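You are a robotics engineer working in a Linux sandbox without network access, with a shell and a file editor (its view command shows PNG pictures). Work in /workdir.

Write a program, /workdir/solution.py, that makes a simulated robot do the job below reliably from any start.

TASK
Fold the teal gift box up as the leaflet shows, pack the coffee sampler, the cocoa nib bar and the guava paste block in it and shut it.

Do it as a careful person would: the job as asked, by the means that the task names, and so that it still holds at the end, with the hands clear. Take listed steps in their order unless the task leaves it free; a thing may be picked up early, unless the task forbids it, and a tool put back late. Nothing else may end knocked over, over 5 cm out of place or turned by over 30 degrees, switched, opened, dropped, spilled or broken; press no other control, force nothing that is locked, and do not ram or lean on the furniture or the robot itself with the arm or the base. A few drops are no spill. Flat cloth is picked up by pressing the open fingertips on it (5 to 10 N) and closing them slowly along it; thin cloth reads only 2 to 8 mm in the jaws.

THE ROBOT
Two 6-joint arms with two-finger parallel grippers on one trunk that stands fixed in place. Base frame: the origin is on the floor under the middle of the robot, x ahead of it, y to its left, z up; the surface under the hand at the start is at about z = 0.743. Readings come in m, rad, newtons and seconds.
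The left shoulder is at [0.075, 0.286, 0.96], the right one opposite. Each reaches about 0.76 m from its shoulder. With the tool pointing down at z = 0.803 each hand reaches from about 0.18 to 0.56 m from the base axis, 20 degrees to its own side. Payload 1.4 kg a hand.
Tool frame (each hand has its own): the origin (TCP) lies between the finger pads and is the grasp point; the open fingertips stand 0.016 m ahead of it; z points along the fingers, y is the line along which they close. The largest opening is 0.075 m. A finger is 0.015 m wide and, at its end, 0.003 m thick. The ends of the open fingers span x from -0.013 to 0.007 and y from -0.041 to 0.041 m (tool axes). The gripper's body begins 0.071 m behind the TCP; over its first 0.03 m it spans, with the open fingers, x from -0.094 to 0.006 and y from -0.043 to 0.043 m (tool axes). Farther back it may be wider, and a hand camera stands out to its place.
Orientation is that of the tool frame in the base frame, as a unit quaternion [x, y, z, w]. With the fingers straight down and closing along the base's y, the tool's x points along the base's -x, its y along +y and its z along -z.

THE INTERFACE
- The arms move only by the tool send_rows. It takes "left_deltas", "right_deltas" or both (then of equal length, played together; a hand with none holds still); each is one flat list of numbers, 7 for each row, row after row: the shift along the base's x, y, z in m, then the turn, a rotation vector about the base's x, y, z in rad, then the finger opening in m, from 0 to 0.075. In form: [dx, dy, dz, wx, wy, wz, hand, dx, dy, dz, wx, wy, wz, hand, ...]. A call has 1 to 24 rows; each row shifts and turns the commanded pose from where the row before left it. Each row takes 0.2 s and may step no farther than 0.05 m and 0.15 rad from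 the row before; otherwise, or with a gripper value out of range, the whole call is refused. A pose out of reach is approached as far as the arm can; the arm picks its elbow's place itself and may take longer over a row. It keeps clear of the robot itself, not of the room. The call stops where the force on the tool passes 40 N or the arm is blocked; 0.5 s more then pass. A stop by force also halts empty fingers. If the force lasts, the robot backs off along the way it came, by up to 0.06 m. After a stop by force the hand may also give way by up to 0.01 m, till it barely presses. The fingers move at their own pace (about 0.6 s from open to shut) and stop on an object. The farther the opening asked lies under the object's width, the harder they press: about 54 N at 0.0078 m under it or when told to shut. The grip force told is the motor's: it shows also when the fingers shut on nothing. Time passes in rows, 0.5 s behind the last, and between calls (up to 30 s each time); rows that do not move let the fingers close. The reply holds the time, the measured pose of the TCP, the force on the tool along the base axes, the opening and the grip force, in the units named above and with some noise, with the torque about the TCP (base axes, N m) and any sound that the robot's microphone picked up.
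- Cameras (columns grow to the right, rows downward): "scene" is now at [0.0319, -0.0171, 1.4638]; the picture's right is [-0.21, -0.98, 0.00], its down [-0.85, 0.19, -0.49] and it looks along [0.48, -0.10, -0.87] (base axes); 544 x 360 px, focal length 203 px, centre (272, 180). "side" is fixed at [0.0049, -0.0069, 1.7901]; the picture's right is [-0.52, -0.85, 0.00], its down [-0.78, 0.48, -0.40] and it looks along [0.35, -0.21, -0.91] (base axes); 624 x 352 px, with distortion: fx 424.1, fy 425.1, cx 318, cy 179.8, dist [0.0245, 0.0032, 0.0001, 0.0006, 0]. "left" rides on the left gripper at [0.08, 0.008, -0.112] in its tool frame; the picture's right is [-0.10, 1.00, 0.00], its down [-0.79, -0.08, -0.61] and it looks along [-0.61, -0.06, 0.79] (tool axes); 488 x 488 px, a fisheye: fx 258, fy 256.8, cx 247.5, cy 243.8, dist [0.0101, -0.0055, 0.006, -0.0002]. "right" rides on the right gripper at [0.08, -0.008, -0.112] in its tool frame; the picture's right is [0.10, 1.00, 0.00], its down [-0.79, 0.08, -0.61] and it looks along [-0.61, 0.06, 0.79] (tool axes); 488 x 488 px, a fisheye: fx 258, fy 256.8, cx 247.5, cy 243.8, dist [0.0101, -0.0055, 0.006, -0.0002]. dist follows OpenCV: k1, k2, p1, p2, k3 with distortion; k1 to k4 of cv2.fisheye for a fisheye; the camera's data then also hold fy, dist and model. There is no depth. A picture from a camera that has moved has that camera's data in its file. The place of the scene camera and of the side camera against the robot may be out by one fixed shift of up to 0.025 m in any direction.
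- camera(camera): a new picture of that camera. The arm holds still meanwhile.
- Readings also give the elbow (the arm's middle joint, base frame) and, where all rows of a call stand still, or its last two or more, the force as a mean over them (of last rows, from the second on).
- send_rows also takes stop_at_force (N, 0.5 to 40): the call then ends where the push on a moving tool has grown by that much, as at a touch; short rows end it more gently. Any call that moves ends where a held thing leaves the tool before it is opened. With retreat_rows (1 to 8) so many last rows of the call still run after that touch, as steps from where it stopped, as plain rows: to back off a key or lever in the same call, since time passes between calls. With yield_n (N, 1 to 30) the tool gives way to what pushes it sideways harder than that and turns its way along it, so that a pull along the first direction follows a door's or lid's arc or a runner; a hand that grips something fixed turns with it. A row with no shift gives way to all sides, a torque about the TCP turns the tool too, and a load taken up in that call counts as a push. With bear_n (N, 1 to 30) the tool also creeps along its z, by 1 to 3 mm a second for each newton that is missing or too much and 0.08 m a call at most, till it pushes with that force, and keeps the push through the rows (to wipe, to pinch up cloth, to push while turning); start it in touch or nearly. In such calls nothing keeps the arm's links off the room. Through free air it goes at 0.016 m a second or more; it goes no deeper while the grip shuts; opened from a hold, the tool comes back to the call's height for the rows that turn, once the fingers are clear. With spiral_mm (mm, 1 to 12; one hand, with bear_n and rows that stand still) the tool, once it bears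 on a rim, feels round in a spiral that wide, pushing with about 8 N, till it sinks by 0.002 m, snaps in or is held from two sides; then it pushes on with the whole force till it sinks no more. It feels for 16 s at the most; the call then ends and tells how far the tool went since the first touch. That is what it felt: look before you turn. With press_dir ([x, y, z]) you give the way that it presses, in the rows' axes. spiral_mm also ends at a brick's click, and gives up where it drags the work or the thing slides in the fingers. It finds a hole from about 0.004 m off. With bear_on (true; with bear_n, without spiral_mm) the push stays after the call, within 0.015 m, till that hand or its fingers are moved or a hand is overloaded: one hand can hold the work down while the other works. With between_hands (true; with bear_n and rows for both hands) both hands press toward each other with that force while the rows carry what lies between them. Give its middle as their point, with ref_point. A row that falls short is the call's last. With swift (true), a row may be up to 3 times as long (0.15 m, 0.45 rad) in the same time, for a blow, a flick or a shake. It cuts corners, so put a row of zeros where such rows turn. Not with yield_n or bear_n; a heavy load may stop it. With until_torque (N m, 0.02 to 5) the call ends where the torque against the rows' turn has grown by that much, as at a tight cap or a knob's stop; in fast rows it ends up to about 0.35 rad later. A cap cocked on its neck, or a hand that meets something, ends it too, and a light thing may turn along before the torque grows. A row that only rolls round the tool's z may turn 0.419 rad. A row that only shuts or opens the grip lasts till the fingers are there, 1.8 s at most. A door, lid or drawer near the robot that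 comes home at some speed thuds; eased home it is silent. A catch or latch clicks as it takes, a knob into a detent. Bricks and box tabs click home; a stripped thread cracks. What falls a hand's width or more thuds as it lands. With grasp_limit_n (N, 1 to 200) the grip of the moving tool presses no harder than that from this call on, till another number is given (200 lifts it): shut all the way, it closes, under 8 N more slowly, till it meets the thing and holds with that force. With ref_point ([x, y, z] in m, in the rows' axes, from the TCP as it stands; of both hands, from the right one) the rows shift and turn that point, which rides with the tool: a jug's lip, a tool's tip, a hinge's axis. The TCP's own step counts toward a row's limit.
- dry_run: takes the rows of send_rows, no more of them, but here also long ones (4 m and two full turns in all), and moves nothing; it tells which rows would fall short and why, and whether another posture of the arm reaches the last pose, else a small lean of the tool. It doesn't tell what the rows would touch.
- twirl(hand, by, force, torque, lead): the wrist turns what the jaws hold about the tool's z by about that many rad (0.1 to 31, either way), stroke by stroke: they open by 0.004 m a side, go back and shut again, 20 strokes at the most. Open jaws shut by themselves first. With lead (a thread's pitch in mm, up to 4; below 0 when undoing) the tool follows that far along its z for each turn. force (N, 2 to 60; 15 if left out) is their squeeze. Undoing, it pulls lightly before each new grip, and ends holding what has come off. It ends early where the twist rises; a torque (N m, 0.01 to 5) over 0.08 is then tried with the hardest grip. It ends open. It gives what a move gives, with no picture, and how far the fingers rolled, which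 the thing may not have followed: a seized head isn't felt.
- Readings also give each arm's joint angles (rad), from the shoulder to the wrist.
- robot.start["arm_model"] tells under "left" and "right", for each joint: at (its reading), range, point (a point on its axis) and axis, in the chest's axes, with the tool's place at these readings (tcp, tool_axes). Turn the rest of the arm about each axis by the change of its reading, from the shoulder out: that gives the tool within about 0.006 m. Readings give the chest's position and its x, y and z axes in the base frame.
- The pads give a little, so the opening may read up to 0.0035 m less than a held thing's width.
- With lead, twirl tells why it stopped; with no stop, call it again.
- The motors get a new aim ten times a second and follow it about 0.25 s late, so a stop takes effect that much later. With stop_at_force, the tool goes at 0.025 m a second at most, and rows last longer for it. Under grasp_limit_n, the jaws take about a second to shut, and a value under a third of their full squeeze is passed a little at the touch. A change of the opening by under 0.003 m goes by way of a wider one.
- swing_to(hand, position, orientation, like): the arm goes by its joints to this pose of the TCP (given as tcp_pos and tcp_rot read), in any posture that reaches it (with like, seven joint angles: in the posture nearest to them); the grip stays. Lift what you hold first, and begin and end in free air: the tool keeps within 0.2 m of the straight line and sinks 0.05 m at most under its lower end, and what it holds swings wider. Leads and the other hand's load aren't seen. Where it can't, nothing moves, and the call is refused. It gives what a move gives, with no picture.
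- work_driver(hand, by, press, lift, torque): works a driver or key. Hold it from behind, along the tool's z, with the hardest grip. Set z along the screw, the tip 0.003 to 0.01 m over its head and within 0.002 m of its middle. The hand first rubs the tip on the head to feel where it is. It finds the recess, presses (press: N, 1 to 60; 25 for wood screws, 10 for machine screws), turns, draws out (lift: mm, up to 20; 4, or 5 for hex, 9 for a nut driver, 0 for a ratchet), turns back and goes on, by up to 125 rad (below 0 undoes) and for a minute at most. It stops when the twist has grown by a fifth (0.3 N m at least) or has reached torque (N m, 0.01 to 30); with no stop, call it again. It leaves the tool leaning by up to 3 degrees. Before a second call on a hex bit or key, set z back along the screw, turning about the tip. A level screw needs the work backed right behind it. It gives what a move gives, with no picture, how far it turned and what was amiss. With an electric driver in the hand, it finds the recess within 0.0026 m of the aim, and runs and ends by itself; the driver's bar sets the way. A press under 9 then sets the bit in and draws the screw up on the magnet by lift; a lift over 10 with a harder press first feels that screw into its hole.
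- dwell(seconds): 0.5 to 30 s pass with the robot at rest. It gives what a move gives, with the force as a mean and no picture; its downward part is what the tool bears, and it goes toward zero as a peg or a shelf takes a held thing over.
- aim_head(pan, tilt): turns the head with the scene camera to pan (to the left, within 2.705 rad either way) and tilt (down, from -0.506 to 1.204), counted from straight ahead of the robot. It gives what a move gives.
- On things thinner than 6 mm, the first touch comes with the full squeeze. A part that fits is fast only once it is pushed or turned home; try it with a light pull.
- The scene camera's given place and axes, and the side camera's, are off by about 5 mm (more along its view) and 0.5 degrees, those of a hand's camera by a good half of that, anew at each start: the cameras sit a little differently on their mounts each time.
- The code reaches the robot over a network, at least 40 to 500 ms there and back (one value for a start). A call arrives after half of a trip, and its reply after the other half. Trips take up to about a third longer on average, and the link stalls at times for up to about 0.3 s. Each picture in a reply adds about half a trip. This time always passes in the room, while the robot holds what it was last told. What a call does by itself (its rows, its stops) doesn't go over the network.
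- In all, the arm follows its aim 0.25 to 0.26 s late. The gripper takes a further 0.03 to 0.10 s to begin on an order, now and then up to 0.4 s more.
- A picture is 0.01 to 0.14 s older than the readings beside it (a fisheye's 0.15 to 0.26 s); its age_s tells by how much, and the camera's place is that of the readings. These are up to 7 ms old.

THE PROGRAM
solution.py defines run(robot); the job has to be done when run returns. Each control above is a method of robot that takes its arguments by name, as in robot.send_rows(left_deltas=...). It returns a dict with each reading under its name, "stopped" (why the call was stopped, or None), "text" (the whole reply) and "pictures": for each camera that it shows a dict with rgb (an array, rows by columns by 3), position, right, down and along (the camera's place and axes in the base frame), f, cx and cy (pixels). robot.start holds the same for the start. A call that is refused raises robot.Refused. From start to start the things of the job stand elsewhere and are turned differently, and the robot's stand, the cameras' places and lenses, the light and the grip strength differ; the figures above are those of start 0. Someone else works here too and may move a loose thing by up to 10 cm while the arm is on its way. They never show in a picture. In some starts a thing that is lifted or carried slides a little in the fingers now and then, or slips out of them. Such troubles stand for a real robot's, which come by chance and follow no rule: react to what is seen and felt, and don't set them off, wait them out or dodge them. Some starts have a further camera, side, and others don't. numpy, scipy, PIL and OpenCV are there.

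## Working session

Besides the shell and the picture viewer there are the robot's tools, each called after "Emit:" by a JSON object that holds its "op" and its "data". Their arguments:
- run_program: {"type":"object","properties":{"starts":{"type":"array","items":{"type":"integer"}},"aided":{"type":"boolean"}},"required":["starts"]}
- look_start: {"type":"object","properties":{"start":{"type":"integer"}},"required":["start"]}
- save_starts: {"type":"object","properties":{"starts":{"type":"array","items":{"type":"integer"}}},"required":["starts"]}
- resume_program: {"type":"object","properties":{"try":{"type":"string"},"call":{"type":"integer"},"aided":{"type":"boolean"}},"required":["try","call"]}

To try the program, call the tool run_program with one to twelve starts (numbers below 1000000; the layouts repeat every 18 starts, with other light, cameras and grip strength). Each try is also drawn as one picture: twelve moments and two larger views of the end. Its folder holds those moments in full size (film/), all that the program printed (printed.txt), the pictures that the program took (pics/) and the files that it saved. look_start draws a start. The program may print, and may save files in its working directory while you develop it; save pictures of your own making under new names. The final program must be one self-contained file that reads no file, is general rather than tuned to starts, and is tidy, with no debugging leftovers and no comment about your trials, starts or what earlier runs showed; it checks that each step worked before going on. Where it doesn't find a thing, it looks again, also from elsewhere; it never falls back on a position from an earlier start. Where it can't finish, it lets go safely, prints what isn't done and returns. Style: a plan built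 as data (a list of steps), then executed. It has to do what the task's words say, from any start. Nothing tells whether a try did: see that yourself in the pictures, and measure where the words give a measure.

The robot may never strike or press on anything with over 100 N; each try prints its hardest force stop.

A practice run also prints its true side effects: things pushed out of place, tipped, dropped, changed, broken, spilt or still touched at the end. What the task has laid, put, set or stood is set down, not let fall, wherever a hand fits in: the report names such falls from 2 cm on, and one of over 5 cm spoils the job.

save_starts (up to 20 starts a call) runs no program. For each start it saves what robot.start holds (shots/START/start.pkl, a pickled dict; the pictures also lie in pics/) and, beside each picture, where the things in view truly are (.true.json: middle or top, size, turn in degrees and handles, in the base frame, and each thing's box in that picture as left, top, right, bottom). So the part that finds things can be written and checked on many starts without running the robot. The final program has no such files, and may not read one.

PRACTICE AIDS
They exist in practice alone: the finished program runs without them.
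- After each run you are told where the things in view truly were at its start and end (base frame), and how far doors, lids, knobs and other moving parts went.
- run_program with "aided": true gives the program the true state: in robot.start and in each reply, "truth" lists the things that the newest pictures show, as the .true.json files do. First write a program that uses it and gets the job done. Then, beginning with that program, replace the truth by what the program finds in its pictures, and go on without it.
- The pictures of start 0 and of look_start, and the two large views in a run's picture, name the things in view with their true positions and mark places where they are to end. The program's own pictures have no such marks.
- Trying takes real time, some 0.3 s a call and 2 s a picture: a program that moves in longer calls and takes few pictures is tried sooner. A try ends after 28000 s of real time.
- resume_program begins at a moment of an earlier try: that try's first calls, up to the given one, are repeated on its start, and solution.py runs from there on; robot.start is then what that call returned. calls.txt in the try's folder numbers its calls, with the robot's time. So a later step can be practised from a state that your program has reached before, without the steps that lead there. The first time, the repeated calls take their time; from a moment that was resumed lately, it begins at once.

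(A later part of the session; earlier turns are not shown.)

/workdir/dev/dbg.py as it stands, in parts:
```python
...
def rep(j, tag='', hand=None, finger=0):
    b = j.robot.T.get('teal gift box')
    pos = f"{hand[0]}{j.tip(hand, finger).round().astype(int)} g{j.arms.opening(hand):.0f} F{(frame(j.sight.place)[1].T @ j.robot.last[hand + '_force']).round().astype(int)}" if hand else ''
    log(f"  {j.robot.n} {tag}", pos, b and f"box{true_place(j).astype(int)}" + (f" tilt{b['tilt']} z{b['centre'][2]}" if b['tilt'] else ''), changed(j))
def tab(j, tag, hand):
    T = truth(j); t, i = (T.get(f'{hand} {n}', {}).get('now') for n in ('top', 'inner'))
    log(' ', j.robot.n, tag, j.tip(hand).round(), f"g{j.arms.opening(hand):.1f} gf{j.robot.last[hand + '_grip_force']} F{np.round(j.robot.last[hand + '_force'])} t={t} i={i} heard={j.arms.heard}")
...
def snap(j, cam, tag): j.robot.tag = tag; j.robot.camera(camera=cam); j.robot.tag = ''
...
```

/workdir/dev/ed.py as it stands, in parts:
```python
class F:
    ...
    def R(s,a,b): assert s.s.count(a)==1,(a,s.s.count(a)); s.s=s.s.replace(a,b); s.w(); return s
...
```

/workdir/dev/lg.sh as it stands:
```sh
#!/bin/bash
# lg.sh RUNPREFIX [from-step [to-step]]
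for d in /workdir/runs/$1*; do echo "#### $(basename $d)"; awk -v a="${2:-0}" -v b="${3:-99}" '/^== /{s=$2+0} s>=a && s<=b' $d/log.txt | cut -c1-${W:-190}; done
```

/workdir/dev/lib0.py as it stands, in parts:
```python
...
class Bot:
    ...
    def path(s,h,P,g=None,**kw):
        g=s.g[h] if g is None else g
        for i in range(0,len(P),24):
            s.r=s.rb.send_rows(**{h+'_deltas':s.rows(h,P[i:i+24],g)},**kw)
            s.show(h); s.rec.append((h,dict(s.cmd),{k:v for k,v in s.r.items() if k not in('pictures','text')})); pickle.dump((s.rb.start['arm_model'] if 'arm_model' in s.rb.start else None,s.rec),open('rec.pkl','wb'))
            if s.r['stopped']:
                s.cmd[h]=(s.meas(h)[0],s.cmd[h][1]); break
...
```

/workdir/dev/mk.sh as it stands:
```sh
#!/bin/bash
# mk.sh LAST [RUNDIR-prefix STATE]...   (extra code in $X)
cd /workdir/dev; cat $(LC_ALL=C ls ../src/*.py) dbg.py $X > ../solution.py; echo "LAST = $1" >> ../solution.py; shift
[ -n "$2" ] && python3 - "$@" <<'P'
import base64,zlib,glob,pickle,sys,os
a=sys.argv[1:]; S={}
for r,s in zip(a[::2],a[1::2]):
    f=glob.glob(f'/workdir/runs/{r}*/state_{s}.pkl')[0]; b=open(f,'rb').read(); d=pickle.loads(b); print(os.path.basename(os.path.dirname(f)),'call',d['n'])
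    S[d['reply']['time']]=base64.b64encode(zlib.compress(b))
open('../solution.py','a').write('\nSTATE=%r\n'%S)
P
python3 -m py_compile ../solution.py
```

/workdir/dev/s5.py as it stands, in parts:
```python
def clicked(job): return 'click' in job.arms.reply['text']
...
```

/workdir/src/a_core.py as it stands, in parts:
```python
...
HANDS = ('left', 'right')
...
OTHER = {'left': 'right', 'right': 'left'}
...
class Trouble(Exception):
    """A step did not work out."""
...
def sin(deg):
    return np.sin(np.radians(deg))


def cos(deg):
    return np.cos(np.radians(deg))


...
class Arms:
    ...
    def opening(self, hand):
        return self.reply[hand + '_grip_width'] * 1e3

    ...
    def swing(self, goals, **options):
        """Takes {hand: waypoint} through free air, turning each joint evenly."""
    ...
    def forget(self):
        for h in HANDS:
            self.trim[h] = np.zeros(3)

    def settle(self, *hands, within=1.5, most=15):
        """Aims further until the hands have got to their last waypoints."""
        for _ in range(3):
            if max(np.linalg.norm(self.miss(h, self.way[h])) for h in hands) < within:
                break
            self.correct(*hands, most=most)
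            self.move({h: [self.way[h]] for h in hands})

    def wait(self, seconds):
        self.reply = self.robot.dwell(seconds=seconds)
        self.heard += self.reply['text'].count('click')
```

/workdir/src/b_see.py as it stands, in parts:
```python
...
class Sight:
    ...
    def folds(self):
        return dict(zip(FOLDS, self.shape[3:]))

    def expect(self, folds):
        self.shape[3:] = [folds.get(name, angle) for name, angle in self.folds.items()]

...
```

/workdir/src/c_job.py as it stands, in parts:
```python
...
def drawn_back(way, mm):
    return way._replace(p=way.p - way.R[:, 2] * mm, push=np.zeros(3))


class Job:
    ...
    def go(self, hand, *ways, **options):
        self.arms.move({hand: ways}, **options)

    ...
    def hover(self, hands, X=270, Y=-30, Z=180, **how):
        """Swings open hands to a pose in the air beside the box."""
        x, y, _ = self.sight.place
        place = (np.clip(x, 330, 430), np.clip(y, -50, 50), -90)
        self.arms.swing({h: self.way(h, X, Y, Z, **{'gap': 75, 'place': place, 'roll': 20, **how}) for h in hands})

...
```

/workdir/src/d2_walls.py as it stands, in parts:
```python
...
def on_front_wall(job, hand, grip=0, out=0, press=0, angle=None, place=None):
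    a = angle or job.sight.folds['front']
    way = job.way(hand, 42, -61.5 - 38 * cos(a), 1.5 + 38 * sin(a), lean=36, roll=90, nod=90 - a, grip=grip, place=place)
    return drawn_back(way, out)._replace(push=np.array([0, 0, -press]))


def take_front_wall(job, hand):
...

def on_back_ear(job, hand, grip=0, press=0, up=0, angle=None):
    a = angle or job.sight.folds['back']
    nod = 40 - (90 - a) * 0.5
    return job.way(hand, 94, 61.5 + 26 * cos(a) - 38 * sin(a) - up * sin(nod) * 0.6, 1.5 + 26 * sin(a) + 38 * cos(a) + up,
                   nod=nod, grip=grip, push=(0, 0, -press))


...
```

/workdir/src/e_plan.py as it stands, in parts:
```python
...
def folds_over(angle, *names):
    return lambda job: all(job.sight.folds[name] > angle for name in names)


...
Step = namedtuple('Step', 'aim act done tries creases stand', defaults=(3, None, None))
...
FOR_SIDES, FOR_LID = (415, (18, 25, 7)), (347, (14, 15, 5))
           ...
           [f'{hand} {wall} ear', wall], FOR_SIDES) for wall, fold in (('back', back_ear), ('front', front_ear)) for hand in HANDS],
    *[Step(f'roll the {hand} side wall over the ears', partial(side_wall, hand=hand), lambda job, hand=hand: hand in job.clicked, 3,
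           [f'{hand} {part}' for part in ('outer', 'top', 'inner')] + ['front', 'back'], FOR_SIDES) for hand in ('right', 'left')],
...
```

```bash
cd /workdir/dev; W=200 ./lg.sh 061_start27 10 15; W=200 ./lg.sh 061_start34 11 11;  W=200 ./lg.sh 061_start35 11 11; W=200 ./lg.sh 061_start32 11 11
```

```text
#### 061_start27
== 10a fold the front wall up call 198 t=383
  202 grip l[ 43 -59  50] g2 F[ 0 -3  3] box[388 -20 -90] 
  208 over l[ 46 -10  30] g3 F[ 3 -3 12] box[350 -13 -94] front=141 LFE=-6 RFE=-6
 look (454, 0.86, 2127) [323.  -7. -93.] err[-1.9  0.7  0.3] front=99(80) back=6(23) lid=-9 LFE=1(-6) RFE=1(-6) RO=3(0)
== 11a fold the back wall up call 216 t=426
  221 land r[117  56   3] g75 F[ 1 -1 13] box[333  -9 -93] tilt16 z0.762 back=21 RBE=5
  222 shut 69 r[117  63   1] g60 F[-3  4 16] box[333  -9 -93] tilt13 z0.759 
  223 risen 52 r[114  60   4] g57 F[-3  3 12] box[331  -8 -93] back=55
  !225 t=448 stopped in row 2 (right hand): the held thing left the tool; the commanded pose is now the measured one
  225 take 50 l[131  96  33] g2 F[ 0 -2  2] box[338 -12 -93] back=49
  231 both r[133  57  38] g33 F[ 1 -1  2] box[325 -17 -92] tilt1 z0.746 LW=4 RW=-8
  233 over r[134  25  35] g33 F[ 6 -2 18] box[414 -12 -92] tilt6 z0.751 LW=7 RBE=-3
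 look (502, 0.91, 1790) [408. -13. -88.] err[-0.1  0.3  0.2] back=81 lid=-1 LFE=0(-6) RFE=-0(-6) RO=0(1) RT=-0(-0) RI=25(23)
== 12a fold the left back ear in call 241 t=489
  248 back top l[115  26  35] g0 F[ 0 -3 -2] box[424  -9 -88] back=72 front=77 LBE=75 RBE=-0
  257 back top l[59 37 26] g0 F[ 1 -1  2] box[424  -9 -88] back=64 LBE=138 LW=1
 look (571, 0.9, 2148) [413.  -9. -88.] err[-0.8 -0.7  0.2] front=81(77) back=66(66) LFE=-6(-6) LBE=84(81) RFE=-6(-6)
== 13a fold the right back ear in call 266 t=549
  273 back top r[114  33  41] g0 F[-1 -4  0] box[427 -12 -88] LBE=81 RBE=73 RI=23
  280 back top r[62 40 29] g0 F[-3  5 -2] box[427 -12 -88] RBE=137 RW=0
 look (575, 0.92, 2096) [416.  -9. -88.] err[-0.3  1.3  0.1] RBE=82(79)
== 14a fold the left front ear in call 289 t=607
  298 front wall r[ 42 -66  39] g2 F[0 0 0] box[426 -10 -87] front=81 RBE=79
  305 front top l[ 64 -39  22] g0 F[ 0  0 -2] box[426 -10 -87] front=84 LFE=142
 look (565, 0.91, 2027) [414.  -9. -87.] err[-0.2 -0.9  0.2] front=88(86) LFE=79(81)
== 15a fold the right front ear in call 314 t=662
  324 front wall l[ 41 -60  41] g3 F[-2 -3  0] box[426 -10 -88] front=87 LFE=81
  331 front top r[ 64 -39  22] g0 F[ 0 -5  3] box[426  -8 -88] front=83 RFE=145
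 look (591, 0.93, 2011) [414.  -7. -88.] err[-0.4  0.9  0.1] front=84(84) RFE=83(83)
#### 061_start34
== 11a fold the back wall up call 244 t=469
  249 land r[116  54   0] g75 F[-1 -1 16] box[320  -8 -90] tilt12 z0.758 back=18 RBE=1
  250 shut 69 r[115  60  -1] g59 F[ 2 -1 16] box[320  -8 -89] tilt1 z0.745 
  251 risen 52 r[113  59   2] g56 F[-1  5 10] box[319  -8 -89] back=69 RFE=-12
  !252 t=490 stopped in row 10 (left hand): the force on the tool passed its limit at 40 N (the readings are from after the
PRINT   trouble: stopped in row 10 (left hand): the force on the tool passed its limit at 40 N (the readings are from after the stop); the commanded pose is now the measured one
TROUBLE Trouble('stopped in row 10 (left hand): the force on the tool passed its limit at 40 N (the readings ['back_wall:1210', 'pinch:1131', 'take:1204', 'go:737']
  252 exc l[151 101  30] g75 F[1 0 2] box[323  -8 -90] tilt2 z0.746 
  253 exc r[115  81  31] g56 F[1 1 2] box[323  -8 -90] tilt2 z0.746 
 look (701, 0.96, 2753) [319.  -8. -89.] err[-0.7 -0.6 -0.4] front=88 back=29 LFE=-9(-9) LO=-0(0) RFE=-13(-12)
== 11b fold the back wall up call 270 t=517
  277 land r[116  54   4] g75 F[ 0  0 10] box[326  -7 -89] tilt22 z0.768 back=27
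  278 shut 61 r[115  65   0] g57 F[ 3 -3 10] box[326  -8 -89] tilt20 z0.766 
  279 risen 52 r[112  60   1] g57 F[ 0  3 13] box[321  -8 -89] back=58
  281 take 73 l[133  68  45] g2 F[-1  3  0] box[315 -12 -86] tilt1 z0.745 back=68 LBE=-4 RBE=-10
  287 both r[129  56  38] g2 F[ 1 -1  1] box[317  -7 -91] tilt9 z0.748 LBE=2 RBE=-3
  289 over r[131  17  22] g2 F[ 2 -1 13] box[391   0 -92] tilt3 z0.747 LBE=-2
 look (578, 0.91, 2113) [399.   0. -88.] err[-1.2 -0.4 -0.5] back=78 lid=1
#### 061_start35
== 11a fold the back wall up call 269 t=534
  276 land r[114  56   1] g74 F[ 2 -1 14] box[326  -1 -91] tilt11 z0.756 back=15 RBE=6
  277 shut 69 r[115  62  -1] g61 F[ 1  0 14] box[327  -2 -90] tilt1 z0.746 
  278 risen 52 r[113  56   2] g56 F[1 4 7] box[320  -2 -90] back=67
  !279 t=558 stopped in row 8 (left hand): the force on the tool passed its limit at 40 N (the readings are from after the 
PRINT   trouble: stopped in row 8 (left hand): the force on the tool passed its limit at 40 N (the readings are from after the stop); the commanded pose is now the measured one
TROUBLE Trouble('stopped in row 8 (left hand): the force on the tool passed its limit at 40 N (the readings  ['back_wall:1210', 'pinch:1131', 'take:1204', 'go:737']
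  279 exc l[153  94  32] g75 F[ 0 -1  0] box[323  -2 -90] tilt1 z0.746 
  280 exc r[114  77  29] g57 F[0 0 1] box[323  -2 -90] tilt1 z0.746 
 look (444, 0.93, 2300) [284.  -1. -99.] err[-4.7  0.6  0.5] front=107(77) back=1 lid=-3 LFE=-9(-8) RFE=-6(-8) RT=5(0)
== 11b fold the back wall up call 297 t=588
-- bring [328.   0. -90.]
  302 front wall l[ 40 -50  38] g2 F[-1  1  0] box[290  -2 -99] tilt13 z0.759 back=26 front=94
 look (443, 0.92, 2028) [334.   1. -90.] err[-3.9  1.4  0.4] front=106(86) back=1(26) RT=6(0)
  315 land r[116  55   2] g75 F[-1  1 18] box[335   2 -90] tilt20 z0.766 
  316 shut 69 r[116  67  -2] g58 F[ 1 -4 17] box[340   1 -90] tilt27 z0.773 
  317 risen 52 r[113  59   2] g57 F[-1  4 10] box[333   2 -91] back=54
  !319 t=643 stopped in row 2 (right hand): the held thing left the tool; the commanded pose is now the measured one
  319 take 45 l[133  88  36] g2 F[ 0  1 -1] box[333   2 -90] back=43 LBE=5
  325 both r[133  60  42] g2 F[ 3 -1  5] box[331  -1 -90] tilt2 z0.748 LBE=0 RBE=-1
  327 over r[134  27  35] g3 F[ 4 -1 14] box[404  -4 -88] tilt3 z0.748 LBE=-3
 look (577, 0.9, 2219) [409.  -6. -90.] err[-0.7 -0.2  0.9] front=88 back=81 lid=2 LO=-1(0) LT=-0(-1)
#### 061_start32
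== 11a fold the back wall up call 366 t=631
-- bring [328.   0. -90.]
  374 front wall l[ 43 -54  40] g2 F[1 3 0] box[351 -15 -98] tilt15 z0.761 front=81 LFE=-1 RFE=-1
 look (412, 0.9, 1990) [329.   0. -90.] err[-3.2  2.2  0.5] front=101(82) back=4(25)
  387 land r[116  54   2] g75 F[ 2 -2 16] box[329  -6 -91] tilt13 z0.759 back=18 RBE=6
  388 shut 69 r[116  61   0] g58 F[ 3 -4 17] box[329  -6 -90] tilt4 z0.749 
  389 risen 52 r[114  58   3] g56 F[ 0  5 10] box[327  -6 -90] back=68
  !391 t=679 stopped in row 2 (right hand): the held thing left the tool; the commanded pose is now the measured one
  391 take 48 l[132  90  39] g2 F[-1 -1  0] box[329  -8 -90] back=47
  !397 t=692 left hand out of reach, approached as far as the arm can: row 1 (row 1: the arm can't take that pose from this
PRINT   trouble: the left hand fell short
TROUBLE Trouble('the left hand fell short') ['back_wall:1217', 'go:737']
  397 exc l[130  61  48] g25 F[0 1 1] box[324 -10 -89] RBE=1
  398 exc r[130  61  42] g2 F[2 2 3] box[324 -10 -89] 
 look (543, 0.89, 2578) [ 279.  -21. -108.] err[ 0.8 -0.3 -0.3] front=84 back=43(42) lid=0(1) tuck=-8(-0) LFE=5(-1) LT=-1(-1) LI=20(19) RFE=-2(-1) RO=-1(-0)
== 11b fold the back wall up call 415 t=716
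-- bring [328.   0. -90.]
  421 front wall l[ 41 -65  39] g2 F[1 3 0] box[ 279  -25 -108] back=42 front=84
 look (600, 0.92, 2448) [324.  -1. -91.] err[0.2 2.  0.1] LFE=-0(-1)
  435 land r[113  60   3] g74 F[-3  3 13] box[336  -7 -91] tilt33 z0.778 back=33
  436 shut 53 r[111  66   0] g58 F[ 2  0 13] box[341  -6 -92] tilt37 z0.782 back=37
  437 risen 48 r[111  63   2] g57 F[ 0  0 16] box[328  -6 -92] back=51
  439 take 82 l[136  64  41] g3 F[0 5 1] box[324 -15 -85] tilt1 z0.746 back=72 LBE=-7 LW=-11 RBE=6
  445 both r[135  56  35] g32 F[1 0 2] box[318 -10 -93] tilt2 z0.749 LBE=2 RBE=1 RW=-11
  447 over r[137  25  27] g32 F[ 3  1 12] box[399 -10 -93] tilt2 z0.747 LBE=-2 RBE=-4 RW=-8
 look (557, 0.9, 2052) [405.   1. -94.] err[-1.2  0.8  0.3] front=80 back=73
```

```bash
cd /workdir/runs; grep -n "^def " 054_start4/solution.py | tail -32 | cut -c1-110; grep -v '^ look\|^  !' 046_start4/log.txt | cut -c1-170 | head -40
```

```text
684:def ears(job, hand):
690:def roll(job, hand, pause=None):
709:def drag(job, goal, press=10):
727:def pinch(job, hand, X, Y, axis, sign, most, length, now, hold=9, meanwhile=None, low=-3.2, **how):
747:def leave(job, hand):
750:def front_wall(job, top=149):
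764:def back_wall(job, top=148):
785:def ear_grip(job, hand, end, grip=50, up=0, wall=90, press=0):
790:def square(job):
797:def roll(job, hand):
810:def home(job, hand):
819:def let_go(job, hand):
822:def ears(job, hand):
828:def clicked(job): return 'click' in job.arms.reply['text']
829:def press_top(job, hand):
834:def squeeze(job, hand, palm=True):
846:def pack(job, name, spot, X0, X1, tilt):
863:def flip(job, hands, *rolls):
865:def take_lid(job, hand):
874:def bend(job, hand, at, top, strength):
888:def fold_tuck(job, hand, top=148):
895:def two(job, at, *specs, **options):
898:def start_wings(job, top=70):
908:def fold_wings(job, top=156):
923:def shut(job, hand='right', top=138):
950:def away(job, hand): job.go(hand, job.way(hand, 260, -30, 170, gap=75), step=45)
951:def flaps(j):
955:def tab(j, tag, hand):
959:def home(job, hand):
969:def out(job, hand):
972:def lid_work(j):
976:def main(j):
251 in l[94 33 39] g50 F[ 0 -1  2] box[413  -3 -90] BW=68 FW=84 LBE=91 LFE=90 RBE=88 RFE=83
251 in r[ 93 -24  30] g50 F[ 1 -3  3] box[413  -3 -90] BW=68 FW=84 LBE=91 LFE=90 RBE=88 RFE=83
252 grip l[94 33 39] g2 F[3 3 3] box[412  -4 -90] BW=68 FW=84 LBE=88 LFE=90 RBE=88 RFE=90
252 grip r[ 93 -23  30] g2 F[0 0 2] box[412  -4 -90] BW=68 FW=84 LBE=88 LFE=90 RBE=88 RFE=90
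253 up l[93 23 30] g2 F[1 3 8] box[414  -3 -89] FW=91 LBE=88 LFE=90 LIW=17 RBE=88 RFE=89
253 up r[ 93 -19  25] g2 F[ 3 -5  7] box[414  -3 -89] FW=91 LBE=88 LFE=90 LIW=17 RBE=88 RFE=89
254 off r[ 93 -36  97] g40 F[ 0  1 -3] box[414  -3 -89] BW=86 FW=91 LBE=88 LFE=90 LIW=17 RBE=88 RFE=87 RLW=-10
== state sq at call 254 t=689
256 under r[214  -4  10] g0 F[ 5  4 -3] box[413  -3 -89] BW=86 FW=91 LBE=88 LFE=90 LIW=17 RIW=19 RWT=2
257 roll1 r[188  -4  67] g0 F[ 3  5 -3] box[413  -4 -89] tilt1 z0.746 BW=86 LBE=88 LFE=90 LIW=17 RFE=87 RIW=30 ROW=20 RWT=7
258 roll2 r[128  -5 105] g0 F[ 4 -1  0] box[413  -4 -89] LBE=88 LFE=90 RBE=88 RFE=88 RIW=32 RLW=-10 ROW=57 RWT=9
259 roll3 r[70 -6 93] g0 F[ 5 -1  3] box[413  -3 -89] LBE=88 LFE=90 RBE=90 RFE=90 RIW=40 RLW=-10 ROW=90 RWT=14
260 roll4 r[50 -6 69] g62 F[ 2 -2  3] box[413  -3 -89] LBE=88 LFE=90 RBE=89 RFE=90 RIW=48 RLW=-10 ROW=88 RWT=52
261 roll5 r[60 -5 47] g52 F[0 0 3] box[413  -3 -89] FW=91 LBE=88 LFE=90 RBE=89 RFE=89 RIW=59 ROW=86 RWT=73
262 roll6 r[65 -2 36] g34 F[-4  1  1] box[413  -3 -89] FW=91 LBE=88 LFE=90 RBE=89 RFE=90 RIW=66 ROW=88 RWT=81
263 roll7 r[78 -2 34] g20 F[-2  1  6] box[413  -3 -89] FW=91 LBE=88 LFE=90 RBE=90 RFE=90 RIW=74 ROW=90 RWT=90
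264 click r[80 -2 34] g15 F[ 2 -3 11] box[413  -3 -89] FW=91 LBE=88 LFE=90 RBE=90 RFE=90 RIW=94 ROW=90 RWT=76
== state rollr at call 264 t=711
265 rest l[ 78 -32  82] g32 F[ 2  3 -1] box[417   1 -90] tilt1 z0.746 FW=89 LBE=88 LFE=90 RBE=90 RFE=90 RIW=110 RLW=-10 ROW=90 RWT=70
267 under l[212  -7   7] g0 F[-3  4 -4] box[417   1 -90] tilt1 z0.746 BW=85 FW=89 LIW=18 RBE=90 RFE=90 RIW=110 RLW=-10 ROW=90 RWT=70
268 roll1 l[188  -5  64] g0 F[-5  7 -4] box[417   1 -90] tilt2 z0.748 FW=89 LFE=90 LIW=30 LOW=18 LWT=7 RBE=90 RFE=90 RIW=109 RLW=-10 ROW=90 RWT=71
269 roll2 l[129  -7 100] g0 F[-1  3 -3] box[417   1 -90] tilt1 z0.747 LBE=88 LFE=90 LIW=29 LOW=61 LWT=7 RBE=90 RFE=90 RIW=110 ROW=90 RWT=71
270 roll3 l[75 -7 90] g0 F[-6 -4  3] box[418   0 -90] tilt1 z0.746 LBE=90 LFE=90 LIW=42 LOW=90 LWT=23 RBE=90 RFE=90 RIW=110 ROW=90 RWT=70
271 roll4 l[52 -6 65] g62 F[-1 -3  2] box[418   0 -90] tilt1 z0.745 FW=89 LBE=91 LFE=90 LIW=45 LOW=88 LWT=63 RBE=90 RFE=90 RIW=110 ROW=90 RWT=70
272 roll5 l[60 -5 43] g52 F[ 0 -1  5] box[418   0 -90] FW=89 LBE=89 LFE=90 LIW=52 LOW=87 LWT=83 RBE=90 RFE=90 RIW=110 ROW=90 RWT=70
273 roll6 l[68 -2 34] g34 F[1 0 4] box[418   0 -90] FW=89 LBE=89 LFE=90 LIW=55 LOW=89 LWT=94 RBE=90 RFE=90 RIW=111 ROW=90 RWT=70
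274 roll7 l[80 -1 31] g20 F[-1 -1  7] box[419  -1 -91] FW=89 LBE=91 LFE=90 LIW=79 LOW=90 LWT=85 RBE=90 RFE=90 RIW=111 ROW=90 RWT=69
275 click l[89  0 30] g8 F[1 1 8] box[419  -2 -91] FW=88 LBE=90 LFE=90 LIW=105 LOW=90 LWT=75 RBE=90 RFE=90 RIW=111 ROW=90 RWT=69
276 rest l[ 79 -40  92] g31 F[-1 -1 -2] box[419  -2 -91] FW=88 LBE=90 LFE=90 LIW=104 LOW=90 LWT=75 RBE=90 RFE=90 RIW=110 ROW=90 RWT=70
277 rest r[ 77 -38  96] g32 F[ 0  1 -2] box[387 -31 -93] tilt20 z0.779 FW=88 LBE=90 LFE=90 LIW=104 LOW=90 LWT=75 RBE=89 RFE=89 RIW=88 ROW=87 RWT=61
282 look rolled  box[393 -10 -91] LBE=90 LFE=90 LIW=104 LOW=90 LWT=75 RFE=87 RIW=66 RLW=-10 ROW=52 RWT=46
== state rolled at call 282 t=750
end t= 750.1
```

```bash
cd /workdir/runs; sed -n '785,827p;955,971p' 054_start4/solution.py | cut -c1-260; grep -n "def square" -A8 046_start4/solution.py | cut -c1-260; grep -v '^ look\|^  !' 054_start4/log.txt | cut -c1-170 | head -12;  grep -v '^ look\|^  !' 055_start4/log.txt | cut -c1-170 | head -24
```

```text
def ear_grip(job, hand, end, grip=50, up=0, wall=90, press=0):
    inward, high = 40, 24
    Y, Z = 61.5 + high * cos(wall) - inward * sin(wall), 1.5 + high * sin(wall) + inward * cos(wall)
    nod = (40 if end > 0 else 22) - end * (90 - wall)
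    return job.way(hand, 94, end * Y - up * sin(nod) * 0.6, Z + up, nod=nod, grip=grip, push=(0, 0, -press))
def square(job):
    ends = {'left': 1, 'right': -1}; walls = {'left': job.sight.folds['back'], 'right': job.sight.folds['front']}
    def both(*specs, **k): job.arms.move({h: [ear_grip(job, h, ends[h], **{'wall': walls[h], **s}) for s in specs] for h in HANDS}, **k)
    both(dict(up=90), dict(up=45)); job.arms.settle(*HANDS); both(dict(), step=15); job.arms.settle(*HANDS); rep(job, 'in', 'left'); rep(job, 'in', 'right')
    both(*[dict(grip=0)] * 4, grasp_limit_n=200); rep(job, 'grip', 'left'); rep(job, 'grip', 'right')
    both(dict(grip=0, wall=91, press=3), dict(grip=0, wall=92, press=6), step=8); rep(job, 'up', 'left'); rep(job, 'up', 'right')
    job.go('right', *[ear_grip(job, 'right', -1, 40)] * 3, ear_grip(job, 'right', -1, 40, 70)); rep(job, 'off', 'right')
def roll(job, hand):
    T = range(8)
    def at(t, off=4, **own):
        outer, bend = np.interp(t, T, [0, 25, 55, 85, 90, 90, 90, 90]), np.interp(t, T, [0, 32, 42, 52, 62, 95, 125, 150])
        folds = {f'{hand} outer': outer, f'{hand} top': max(bend - 50, bend / 4), f'{hand} inner': min(50, bend * 0.75)}
        how = {**ramp(t, T, nod=[12, 20, 25, 25, 25, 25, 25, 25], lean=[56, 50, 32, 15, 12, 3, 0, 0], gap=[0, 0, 0, 0, 44, 48, 44, 34],
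                      force=[0, 1, 1.5, 2, 2.5, 3, 3, 2], spot=[212, 212, 204, 194, 194, 200, 208, 216]), **own}
        return job.behind(hand, f'{hand} inner', (how.pop('spot'), -5), folds, off=off, finger=-1, floor=8, **how)
    job.go(hand, at(0, -90, spot=255), at(0, -20, spot=250))
    job.go(hand, at(0, -3, spot=245), at(0, -3), step=10); rep(job, 'under', hand, -1)
    for t in range(1, 8):
        job.go(hand, at(t - 0.5), at(t), step=8); rep(job, f'roll{t}', hand, -1)
    job.arms.wait(4); rep(job, 'waited', hand, -1); home(job, hand)
def home(job, hand):
    def at(Z, gap, f=0, grip=None, Y=22, nod=42): return job.way(hand, 100 + (gap - 10) / 6, Y, Z, nod=nod, gap=gap, grip=grip, finger=1, push=(0, 0, -f))
    job.go(hand, at(24, 32, Y=10, nod=35), at(24, 26), step=8); rep(job, 'deep', hand, 1)
    job.go(hand, at(24, 18), *[at(24, 10, grip=0)] * 7, grasp_limit_n=9); rep(job, 'squeezed', hand, 1)
    for f in (0, 8, 15, 22):
        job.go(hand, at(16, 10, f, 0), at(16, 10, f, 0)); rep(job, f'palm{f}', hand, 1)
        if 'click' in job.arms.reply['text']: break
    job.go(hand, at(16, 10, 22, 0)); rep(job, 'more', hand, 1)
    job.go(hand, *[at(18, 10, 4, 0)] * 2, grasp_limit_n=30)
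def let_go(job, hand):
    w = job.arms.way[hand]; w = w._replace(grip=32, push=np.zeros(3))
    job.go(hand, w, w, w, w._replace(p=w.p - w.R[:, 2] * 80)); rep(job, 'rest', hand, -1)
def ears(job, hand):
    come, press, leave = holder(job, OTHER[hand], 45, 0, 12, lean=32, nod=10)
    job.go(OTHER[hand], *come); job.go(OTHER[hand], *press, step=10)
    ear(job, hand, 1, 142); cheat(job); ear(job, hand, -1, 140); cheat(job)
    job.go(OTHER[hand], *leave)

def tab(j, tag, hand):
    T = truth(j); t, i = (T.get(f'{hand} {n}', {}).get('now') for n in ('wall top', 'inner wall'))
    s = f't={t} i={i} X={98.1 - 6.8 * sin(t) - 65.9 * sin(180 - t - i):.1f} Z={66.6 + 6.8 * cos(t) - 65.9 * cos(180 - t - i):.1f}' if t and i else ''
    log(j.robot.n, tag, j.tip(hand).round(), f"g{j.arms.opening(hand):.1f} gf{j.robot.last[hand + '_grip_force']} F{np.round(j.robot.last[hand + '_force'])}", s, true_place(j))
def home(job, hand):
    def at(Z, grip, f=0, up=0): return job.way(hand, 94.5, 22 - up * 0.7, Z + up, nod=45, grip=grip, push=(0, 0, -f))
    def deep(gap, Y, nod): return job.way(hand, 100 + (gap - 10) / 6, Y, 24, nod=nod, gap=gap, finger=1)
    job.go(hand, deep(32, 10, 35), deep(26, 22, 45), step=8); tab(job, 'deep', hand)
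    job.go(hand, deep(18, 22, 45), *[at(24, 0)] * 7, grasp_limit_n=200); tab(job, 'squeezed', hand)
    for f, n in ((10, 18), (18, 18), (20, 12), (22, 8)):
        job.go(hand, *[at(15, 0, f)] * 3, step=8, grasp_limit_n=n); tab(job, f'palm{f}', hand)
        if clicked(job): break
    job.go(hand, *[at(15, 0, f)] * 3, grasp_limit_n=4); tab(job, 'eased', hand)
    job.go(hand, *[at(15, 40, f)] * 2, at(18, 40, 3), grasp_limit_n=200); tab(job, 'open', hand)
def out(job, hand):
    w = job.arms.way[hand]; w = w._replace(grip=40, push=np.zeros(3))
    job.go(hand, w, w, w, w._replace(p=w.p - w.R[:, 2] * 90), step=15); rep(job, 'out', hand)
786:def square(job):
787-    ends = {'left': 1, 'right': -1}; walls = {'left': job.sight.folds['back'], 'right': job.sight.folds['front']}
788-    def both(*specs, **k): job.arms.move({h: [ear_grip(job, h, ends[h], **{'wall': walls[h], **s}) for s in specs] for h in HANDS}, **k)
789-    both(dict(up=90), dict(up=45)); job.arms.settle(*HANDS); both(dict(), step=15); job.arms.settle(*HANDS); rep(job, 'in', 'left'); rep(job, 'in', 'right')
790-    both(*[dict(grip=0)] * 4, grasp_limit_n=200); rep(job, 'grip', 'left'); rep(job, 'grip', 'right')
791-    both(dict(grip=0, wall=91, press=3), dict(grip=0, wall=92, press=6), step=8); rep(job, 'up', 'left'); rep(job, 'up', 'right')
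792-    job.go('right', *[ear_grip(job, 'right', -1, 40)] * 3, ear_grip(job, 'right', -1, 40, 70)); rep(job, 'off', 'right')
793-def roll(job, hand):
794-    T = range(8)
256 under r[214  -4  11] g0 F[ 5  4 -4] box[413  -3 -90] BW=85 FW=91 LBE=89 LFE=90 LIW=17 RIW=20 RWT=2
257 roll1 r[188  -5  65] g0 F[ 3  4 -4] box[412  -4 -90] tilt1 z0.746 BW=85 LBE=89 LFE=91 LIW=17 RFE=87 RIW=30 ROW=19 RWT=8
258 roll2 r[137  -4  97] g0 F[ 3  3 -3] box[412  -3 -90] LBE=89 LFE=90 RBE=88 RFE=88 RIW=32 RLW=-10 ROW=52 RWT=9
259 roll3 r[88 -6 91] g0 F[ 4 -4  0] box[412  -3 -90] LBE=89 LFE=90 RBE=90 RFE=90 RIW=24 RLW=-10 ROW=90 RWT=5
260 roll4 r[79 -6 90] g44 F[-1  1  6] box[412  -3 -90] LBE=89 LFE=90 RBE=90 RFE=90 RIW=37 RLW=-10 ROW=90 RWT=12
261 roll5 r[67 -6 73] g48 F[ 2 -2  4] box[412  -3 -90] LBE=89 LFE=90 RBE=90 RFE=90 RIW=40 RLW=-10 ROW=90 RWT=54
262 roll6 r[63 -4 49] g44 F[ 2 -2  3] box[412  -3 -90] FW=91 LBE=89 LFE=90 RBE=90 RFE=90 RIW=43 ROW=89 RWT=90
263 roll7 r[66 -2 32] g34 F[-2  0  5] box[412  -3 -90] FW=91 LBE=89 LFE=90 RBE=89 RFE=90 RIW=55 ROW=89 RWT=94
264 waited r[66 -2 31] g34 F[-1  0  4] box[412  -3 -90] FW=91 LBE=89 LFE=90 RBE=89 RFE=90 RIW=56 ROW=89 RWT=94
265 deep [83. 17. 24.] g26.7 gf1.1 F[-1.  0.  4.] t=93.6 i=68.0 X=70.5 Z=3.6 [413.  -3. -89.]
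266 squeezed [90. 20. 25.] g8.4 gf50.3 F[-0.  1.  1.] t=69.3 i=110.7 X=91.7 Z=3.1 [414.  -2. -89.]
267 palm10 [90. 18. 22.] g8.9 gf20.4 F[-6. -2. 20.] t=73.8 i=106.4 X=91.8 Z=2.6 [414.  -2. -89.]
281 held r[92 10 28] g9 F[ 0 -1  3] box[414  -2 -89] BW=85 FW=91 LBE=88 LFE=90 RBE=90 RFE=90 RIW=90 RLW=-10 ROW=90 RWT=90
283 under l[213  -7   8] g0 F[-5  6 -4] box[414  -2 -89] BW=85 FW=91 LIW=18 RBE=90 RFE=90 RIW=90 RLW=-10 ROW=90 RWT=90
284 roll1 l[189  -6  63] g0 F[-4  6 -4] box[414  -2 -89] tilt1 z0.746 BW=85 FW=91 LIW=30 LOW=17 LWT=7 RBE=90 RFE=90 RIW=90 RLW=-10 ROW=90 RWT=91
285 roll2 l[137  -5  94] g0 F[-2  5 -1] box[414  -2 -89] LBE=88 LFE=90 LIW=32 LOW=52 LWT=8 RBE=90 RFE=90 RIW=90 ROW=90 RWT=91
286 roll3 l[90 -8 87] g0 F[-5 -3  1] box[414  -2 -89] LBE=90 LFE=90 LIW=24 LOW=90 LWT=5 RBE=90 RFE=90 RIW=90 ROW=90 RWT=91
287 roll4 l[85 -8 85] g44 F[-3 -3  6] box[414  -4 -89] LBE=91 LFE=90 LIW=34 LOW=90 LWT=14 RBE=90 RFE=90 RIW=90 ROW=90 RWT=91
288 roll5 l[72 -7 71] g48 F[-3 -2  5] box[414  -4 -89] LBE=91 LFE=90 LIW=34 LOW=90 LWT=71 RBE=90 RFE=90 RIW=90 ROW=90 RWT=91
289 roll6 l[61 -6 46] g44 F[-1 -3  3] box[414  -4 -89] FW=91 LBE=89 LFE=90 LIW=44 LOW=88 LWT=92 RBE=90 RFE=90 RIW=90 ROW=90 RWT=91
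290 roll7 l[66 -5 28] g34 F[2 0 4] box[414  -4 -89] FW=91 LBE=90 LFE=90 LIW=60 LOW=89 LWT=94 RBE=90 RFE=90 RIW=90 ROW=90 RWT=91
291 waited l[67 -5 28] g34 F[ 3 -1  4] box[414  -4 -89] FW=91 LBE=90 LFE=90 LIW=60 LOW=89 LWT=94 RBE=90 RFE=90 RIW=90 ROW=90 RWT=91
292 deep [84. 14. 21.] g26.3 gf3.6 F[ 1. -1.  2.] t=93.5 i=69.3 X=71.8 Z=3.2 [419.  -4. -91.]
293 squeezed [89. 17. 23.] g8.7 gf35.0 F[ 1. -5. -1.] t=69.6 i=110.4 X=91.7 Z=3.1 [421.  -6. -92.]
294 palm10 [90. 15. 20.] g8.7 gf34.8 F[-5. -1. 21.] t=69.9 i=110.1 X=91.7 Z=3.0 [421.  -6. -92.]
295 palm18 [94. 10. 13.] g8.7 gf35.1 F[-5. -1. 27.] t=70.2 i=109.9 X=91.8 Z=3.0 [421.  -6. -92.]
296 palm20 [94. 10. 12.] g8.7 gf34.6 F[-4.  0. 29.] t=70.6 i=109.5 X=91.8 Z=3.0 [421.  -6. -92.]
297 palm22 [95. 10. 12.] g8.7 gf35.1 F[-6.  2. 31.] t=71.5 i=108.6 X=91.8 Z=2.9 [421.  -6. -92.]
298 eased [95. 10. 12.] g8.7 gf34.6 F[-6.  3. 31.] t=72.6 i=107.5 X=91.7 Z=2.7 [421.  -6. -92.]
299 open [82. 18. 20.] g39.6 gf0.0 F[ 0. -2.  5.] t=89.0 i=90.3 X=90.5 Z=0.8 [421.  -6. -92.]
300 out l[ 94 -43  80] g40 F[ 2  4 -2] box[421  -6 -92] BW=85 FW=91 LFE=90 LIW=90 LOW=90 LWT=89 RBE=90 RFE=90 RIW=90 ROW=90 RWT=91
301 out r[ 93 -36 106] g40 F[-2  4  0] box[421  -6 -92] FW=91 LBE=90 LFE=90 LIW=90 LOW=90 LWT=89 RBE=90 RFE=90 RIW=90 ROW=90 RWT=89
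306 look clicked  box[421  -6 -92] LBE=90 LIW=90 LOW=90 LWT=89 RBE=90 RIW=90 RLW=-10 ROW=90 RWT=89
== state clicked at call 306 t=815
312 in l[ 58  73 145] g74 F[ 0  0 -3] box[421  -7 -92] BW=85 FW=91 LBE=90 LIW=90 LOW=90 LWT=89 RLW=-10 RWT=89
313 grip l[ 58  74 144] g2 F[0 0 0] box[422  -6 -92] BW=85 FW=91 LBE=90 LIW=90 LOW=90 LWT=89 RLW=-10 RWT=89
```

```bash
cd /workdir/dev; cat ed.py; cat > /tmp/e1.py <<'E'
import sys; sys.path.insert(0,'/workdir/dev')
from ed import F
f=F('d2')
s=open('/workdir/src/d2_walls.py').read()
i=s.index('def on_back_ear')
s=s[:i]+'''def on_side_flap(job, hand, X, Z, lean, nod, gap=0, inward=0, down=0):
    return job.way(hand, X, -12, Z, lean=lean, nod=nod, gap=gap, finger=-1, push=(-inward, 0, -down), floor=5)


def behind_side_flap(job, hand, a, force=2, r=None):
    r = r or 86 - a / 15
    return on_side_flap(job, hand, 98 + r * cos(a), 2 + r * sin(a), min(54, 70 - a / 2), 12 + a / 8, 0, force * sin(a), -force * cos(a))


def raise_side(job, hand):
    """Slides under a side flap and creases it, so that it stays half up and guides the ears in."""
    other = OTHER[hand]
    at, arc, hold = (partial(way, job, h) for way, h in ((on_side_flap, hand), (behind_side_flap, hand), (on_front_wall, other)))
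    job.hover([hand])
    take_front_wall(job, other)
    job.go(other, hold(press=12, angle=82), step=8)
    job.arms.swing({hand: at(260, 90, 56, 12)})
    job.go(hand, at(255, 22, 56, 12))
    job.go(hand, at(248, 8, 56, 12), step=10)
    job.arms.settle(hand, within=2)
    job.go(hand, at(205, 8, 56, 12), at(184, 10, 56, 12, 0, 1), step=10)
    job.arms.forget()
    job.go(hand, *map(arc, range(16, 89, 18)), step=10)
    rep(job, 'raised', hand, 1)  #D
    job.sight.expect({f'{hand} outer': 50, 'front': 84})
    job.arms.wait(7)
    job.go(hand, arc(70, 1), arc(52, 0), arc(38, 0), arc(32, 0, 150), step=15)
    job.go(other, hold(), *[hold(40)] * 3, hold(40, 100), step=15)


def on_back_ear(job, hand, grip=0, press=0, up=0, angle=None):
    a = angle or job.sight.folds['back']
    nod = 40 - (90 - a) * 0.5
    return job.way(hand, 94 + grip / 12, 61.5 + 26 * cos(a) - 38 * sin(a) - up * sin(nod) * 0.6,
                   1.5 + 26 * sin(a) + 38 * cos(a) + up, nod=nod, grip=grip, push=(0, 0, -press))


def square_walls(job, hand):
    """Sets the front and back walls upright, and goes on holding the back one by its ear in this hand."""
    other = OTHER[hand]
    ear, front = partial(on_back_ear, job, hand), partial(on_front_wall, job, other)
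    job.hover([hand])
    take_front_wall(job, other)
    job.go(other, front(press=6), step=8)
    job.arms.swing({hand: ear(44, 0, 110)})
    job.go(hand, ear(44, 0, 50))
    job.arms.settle(hand)
    job.go(hand, ear(44), step=15)
    job.arms.settle(hand)
    job.go(hand, *[ear()] * 4, ear(0, 3), grasp_limit_n=200)
    rep(job, 'ear', hand)  #D
    if job.arms.opening(hand) < 0.8:
        raise Trouble('the hand missed the back ear')
    job.go(hand, ear(0, 3, angle=82), ear(0, 8, angle=95), step=8)
    job.arms.settle(hand, within=4, most=10)
    job.go(other, front(press=6, angle=96), step=8)
    rep(job, 'square', hand); snap(job, 'scene', 'square'); rep(job, 'square', other)  #D
    job.sight.expect({'front': 90, 'back': 88})
    job.arms.wait(3)
    job.go(other, front(), *[front(40)] * 3, front(40, 100), step=15)


def roll_over(job, hand):
    """The shut fingers stand a side flap upright; then one keeps it so while the other rolls it over."""
    at, arc = partial(on_side_flap, job, hand), partial(behind_side_flap, job, hand)
    job.hover([hand])
    job.arms.swing({hand: arc(32, 0, 170)})
    job.go(hand, arc(25, 0, 90))
    job.go(hand, arc(40, 0), arc(56, 1), arc(72), arc(88), step=10)
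    rep(job, 'raised', hand, 1)  #D
    job.go(hand, *[at(96, 84, 22, 23, 54, 2)] * 3, at(76, 83, 33, 23, 54, 2), step=8)
    rep(job, 'spread', hand, 1)  #D
    job.go(hand, at(61, 71, 25, 25, 48, 2, 2), at(55, 55, 10, 25, 49, 1, 2), step=8)
    rep(job, 'half', hand, 1)  #D
    job.sight.expect({f'{hand} outer': 55, f'{hand} top': 45, f'{hand} inner': 60})
    job.go(hand, at(59, 36, 0, 25, 44, 0, 3), at(69, 26, 0, 25, 35, 0, 2), step=8)
    job.arms.wait(3)
    rep(job, 'rolled', hand, 1)  #D


def press_home(job, hand):
    """Squeezes a rolled wall and presses it down with the palm till its tabs click."""
    def at(Z, grip, press=0):
        return job.way(hand, 94.5, 31, Z, nod=47, grip=grip, push=(0, 0, -press))

    def astride(gap, Y=31, nod=47):
        return job.way(hand, 100 + (gap - 10) / 6, Y, 26, nod=nod, gap=gap, finger=1)

    heard = job.arms.heard
    job.go(hand, astride(32, 10, 35), step=8)
    for _ in range(3):
        job.go(hand, astride(26), step=8)
        job.go(hand, astride(18), *[at(26, 0)] * 7, grasp_limit_n=200)
        tab(job, 'squeezed', hand)  #D
        if not 4.5 < job.arms.opening(hand) < 15:
            raise Trouble(f'the {hand} side flap did not roll over')
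        for press, squeeze in ((10, 18), (17, 18), (19, 12), (19, 8), (19, 4)):
            job.go(hand, *[at(18, 0, press)] * 3, step=8, grasp_limit_n=squeeze)
            tab(job, f'palm{press}', hand)  #D
        job.go(hand, *[at(18, 26, 15)] * 3, at(20, 26, 3), grasp_limit_n=200)
        tab(job, 'open', hand)  #D
        if job.arms.heard > heard:
            job.clicked.add(hand)
            break


def side_wall(job, hand):
    """Rolls one side wall over the ears while the other hand holds the box."""
    other = OTHER[hand]
    if job.clicked:
        job.hover([hand])
        take_front_wall(job, other)
        job.go(other, on_front_wall(job, other, press=12, angle=91), step=8)
    else:
        square_walls(job, other)
    roll_over(job, hand)
    press_home(job, hand)
    job.arms.forget()
    for h in (hand, other):
        way = drawn_back(job.arms.way[h], 0)._replace(grip=40 if hand in job.clicked or h == other else 75)
        job.go(h, way, way, way, drawn_back(way, 90), step=15)
    job.sight.expect({'front': 88, 'back': 84})
'''
open('/workdir/src/d2_walls.py','w').write(s)
f=F('e_')
f.R("""    *[Step(f'roll the""","""    *[Step(f'crease the {hand} side flap', partial(raise_side, hand=hand), folds_over(38, f'{hand} outer'), 4,
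           [f'{hand} {part}' for part in ('outer', 'inner', 'front ear', 'back ear')], FOR_SIDES) for hand in HANDS],
    *[Step(f'roll the""")
E
python3 /tmp/e1.py; grep -n "crease the" ../src/e_plan.py; ./mk.sh 19 061_start27 16a 061_start34 16a
```

```text
class F:
    def __init__(s,n): import glob; s.p=glob.glob(f'/workdir/src/{n}_*.py')[0]; s.s=open(s.p).read()
    def R(s,a,b): assert s.s.count(a)==1,(a,s.s.count(a)); s.s=s.s.replace(a,b); s.w(); return s
    def S(s,a,b,new): i=s.s.index(a); k=s.s.index(b,i) if b else len(s.s); s.s=s.s[:i]+new+s.s[k:]; s.w(); return s
    def w(s): open(s.p,'w').write(s.s)
061_start27 call 340
061_start34 call 391
Traceback (most recent call last):
  File "/tmp/e1.py", line 130, in <module>
    f=F('e_')
  File "/workdir/dev/ed.py", line 2, in __init__
    def __init__(s,n): import glob; s.p=glob.glob(f'/workdir/src/{n}_*.py')[0]; s.s=open(s.p).read()
                                        ~~~~~~~~~~~~~~~~~~~~~~~~~~~~~~~~~~~^^^
IndexError: list index out of range
```

Emit:
{"op": "resume_program", "data": {"try": "061_start27", "call": 340, "aided": true}}

```text
start 27: the program ran to its end; ended at 1021 s after 169 calls; force stops 1, the hardest at 40 N; side effects: none; picture: runs/064_start27/film.png
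truly, at the start (base frame, m): teal gift box middle [0.366, -0.004, 0.744], turned -89.0 degrees; coffee sampler middle [0.4, 0.327, 0.753], turned 143.0 degrees; teal gift box inside top [0.37, -0.004, 0.746], turned -89.0 degrees; cocoa nib bar middle [0.624, 0.332, 0.751], turned 88.0 degrees; guava paste block middle [0.538, -0.268, 0.751], turned -2.0 degrees; teal gift box right front ear middle [0.276, -0.128, 0.744], turned to -0.0 degrees (shut 90.0, open 0.0); teal gift box front wall middle [0.273, -0.006, 0.744], turned to 0.0 degrees (shut 90.0, open 0.0); teal gift box right outer wall middle [0.369, -0.135, 0.744], turned to 0.0 degrees (shut 90.0, open 0.0); teal gift box right wall top middle [0.369, -0.171, 0.744], turned to 0.0 degrees (shut 90.0, open 0.0); teal gift box right inner wall middle [0.37, -0.206, 0.744], turned to 0.0 degrees (shut 90.0, open 0.0); teal gift box left front ear middle [0.272, 0.117, 0.744], turned to -0.0 degrees (shut 90.0, open 0.0); teal gift box right back ear middle [0.461, -0.125, 0.744], turned to 0.0 degrees (shut 90.0, open 0.0); teal gift box back wall middle [0.461, -0.002, 0.744], turned to -0.0 degrees (shut 90.0, open 0.0); teal gift box left outer wall middle [0.364, 0.127, 0.744], turned to 0.0 degrees (shut 90.0, open 0.0); teal gift box left wall top middle [0.364, 0.163, 0.744], turned to 0.0 degrees (shut 90.0, open 0.0); teal gift box left back ear middle [0.457, 0.12, 0.744], turned to 0.0 degrees (shut 90.0, open 0.0)
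truly, at the end (base frame, m): teal gift box middle [0.399, 0.007, 0.744], turned -80.0 degrees; coffee sampler middle [0.417, 0.374, 0.753], turned 89.0 degrees; teal gift box inside top [0.402, 0.008, 0.746], turned -80.0 degrees; cocoa nib bar middle [0.624, 0.332, 0.751], turned 88.0 degrees; guava paste block middle [0.452, -0.38, 0.751], turned -91.0 degrees; teal gift box left inner wall middle [0.362, 0.205, 0.752], turned to 13.9 degrees (shut 90.0, open 0.0); teal gift box right inner wall middle [0.435, -0.189, 0.757], turned to 23.0 degrees (shut 90.0, open 0.0); teal gift box left wall top middle [0.368, 0.171, 0.745], turned to -0.0 degrees (shut 90.0, open 0.0); teal gift box left lid wing middle [0.472, 0.134, 0.865], turned to 1.0 degrees (shut 90.0, open 0.0); teal gift box right wall top middle [0.429, -0.157, 0.745], turned to -0.4 degrees (shut 90.0, open 0.0); teal gift box left outer wall middle [0.375, 0.136, 0.745], turned to 0.0 degrees (shut 90.0, open 0.0); teal gift box left front ear middle [0.329, 0.109, 0.78], turned to 48.9 degrees (shut 90.0, open 0.0); teal gift box right lid wing middle [0.513, -0.085, 0.865], turned to 0.0 degrees (shut 90.0, open 0.0); teal gift box left back ear middle [0.424, 0.113, 0.782], turned to 80.5 degrees (shut 90.0, open 0.0); teal gift box right front ear middle [0.373, -0.098, 0.782], turned to 82.5 degrees (shut 90.0, open 0.0); teal gift box right outer wall middle [0.422, -0.122, 0.745], turned to 0.0 degrees (shut 90.0, open 0.0)
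truly, parts that move: teal gift box right front ear turns from 90 (shut) to 0 (open) degrees: -0 at the start, -0 to 91.6 on the way, 82.5 at the end; teal gift box front wall turns from 90 (shut) to 0 (open) degrees: 0 at the start, 0 to 92.4 on the way, 74.3 at the end; teal gift box right outer wall turns from 90 (shut) to 0 (open) degrees: 0 at the start, 0 to 0.5 on the way, 0 at the end; teal gift box right wall top turns from 90 (shut) to 0 (open) degrees: 0 at the start, -0.5 to 0 on the way, -0.4 at the end; teal gift box right inner wall turns from 90 (shut) to 0 (open) degrees: 0 at the start, 0 to 23 on the way, 23 at the end; teal gift box left front ear turns from 90 (shut) to 0 (open) degrees: -0 at the start, -0 to 80.7 on the way, 48.9 at the end; teal gift box right back ear turns from 90 (shut) to 0 (open) degrees: 0 at the start, 0 to 79.3 on the way, 63.1 at the end; teal gift box back wall turns from 90 (shut) to 0 (open) degrees: -0 at the start, -0 to 89.2 on the way, 79.4 at the end
```

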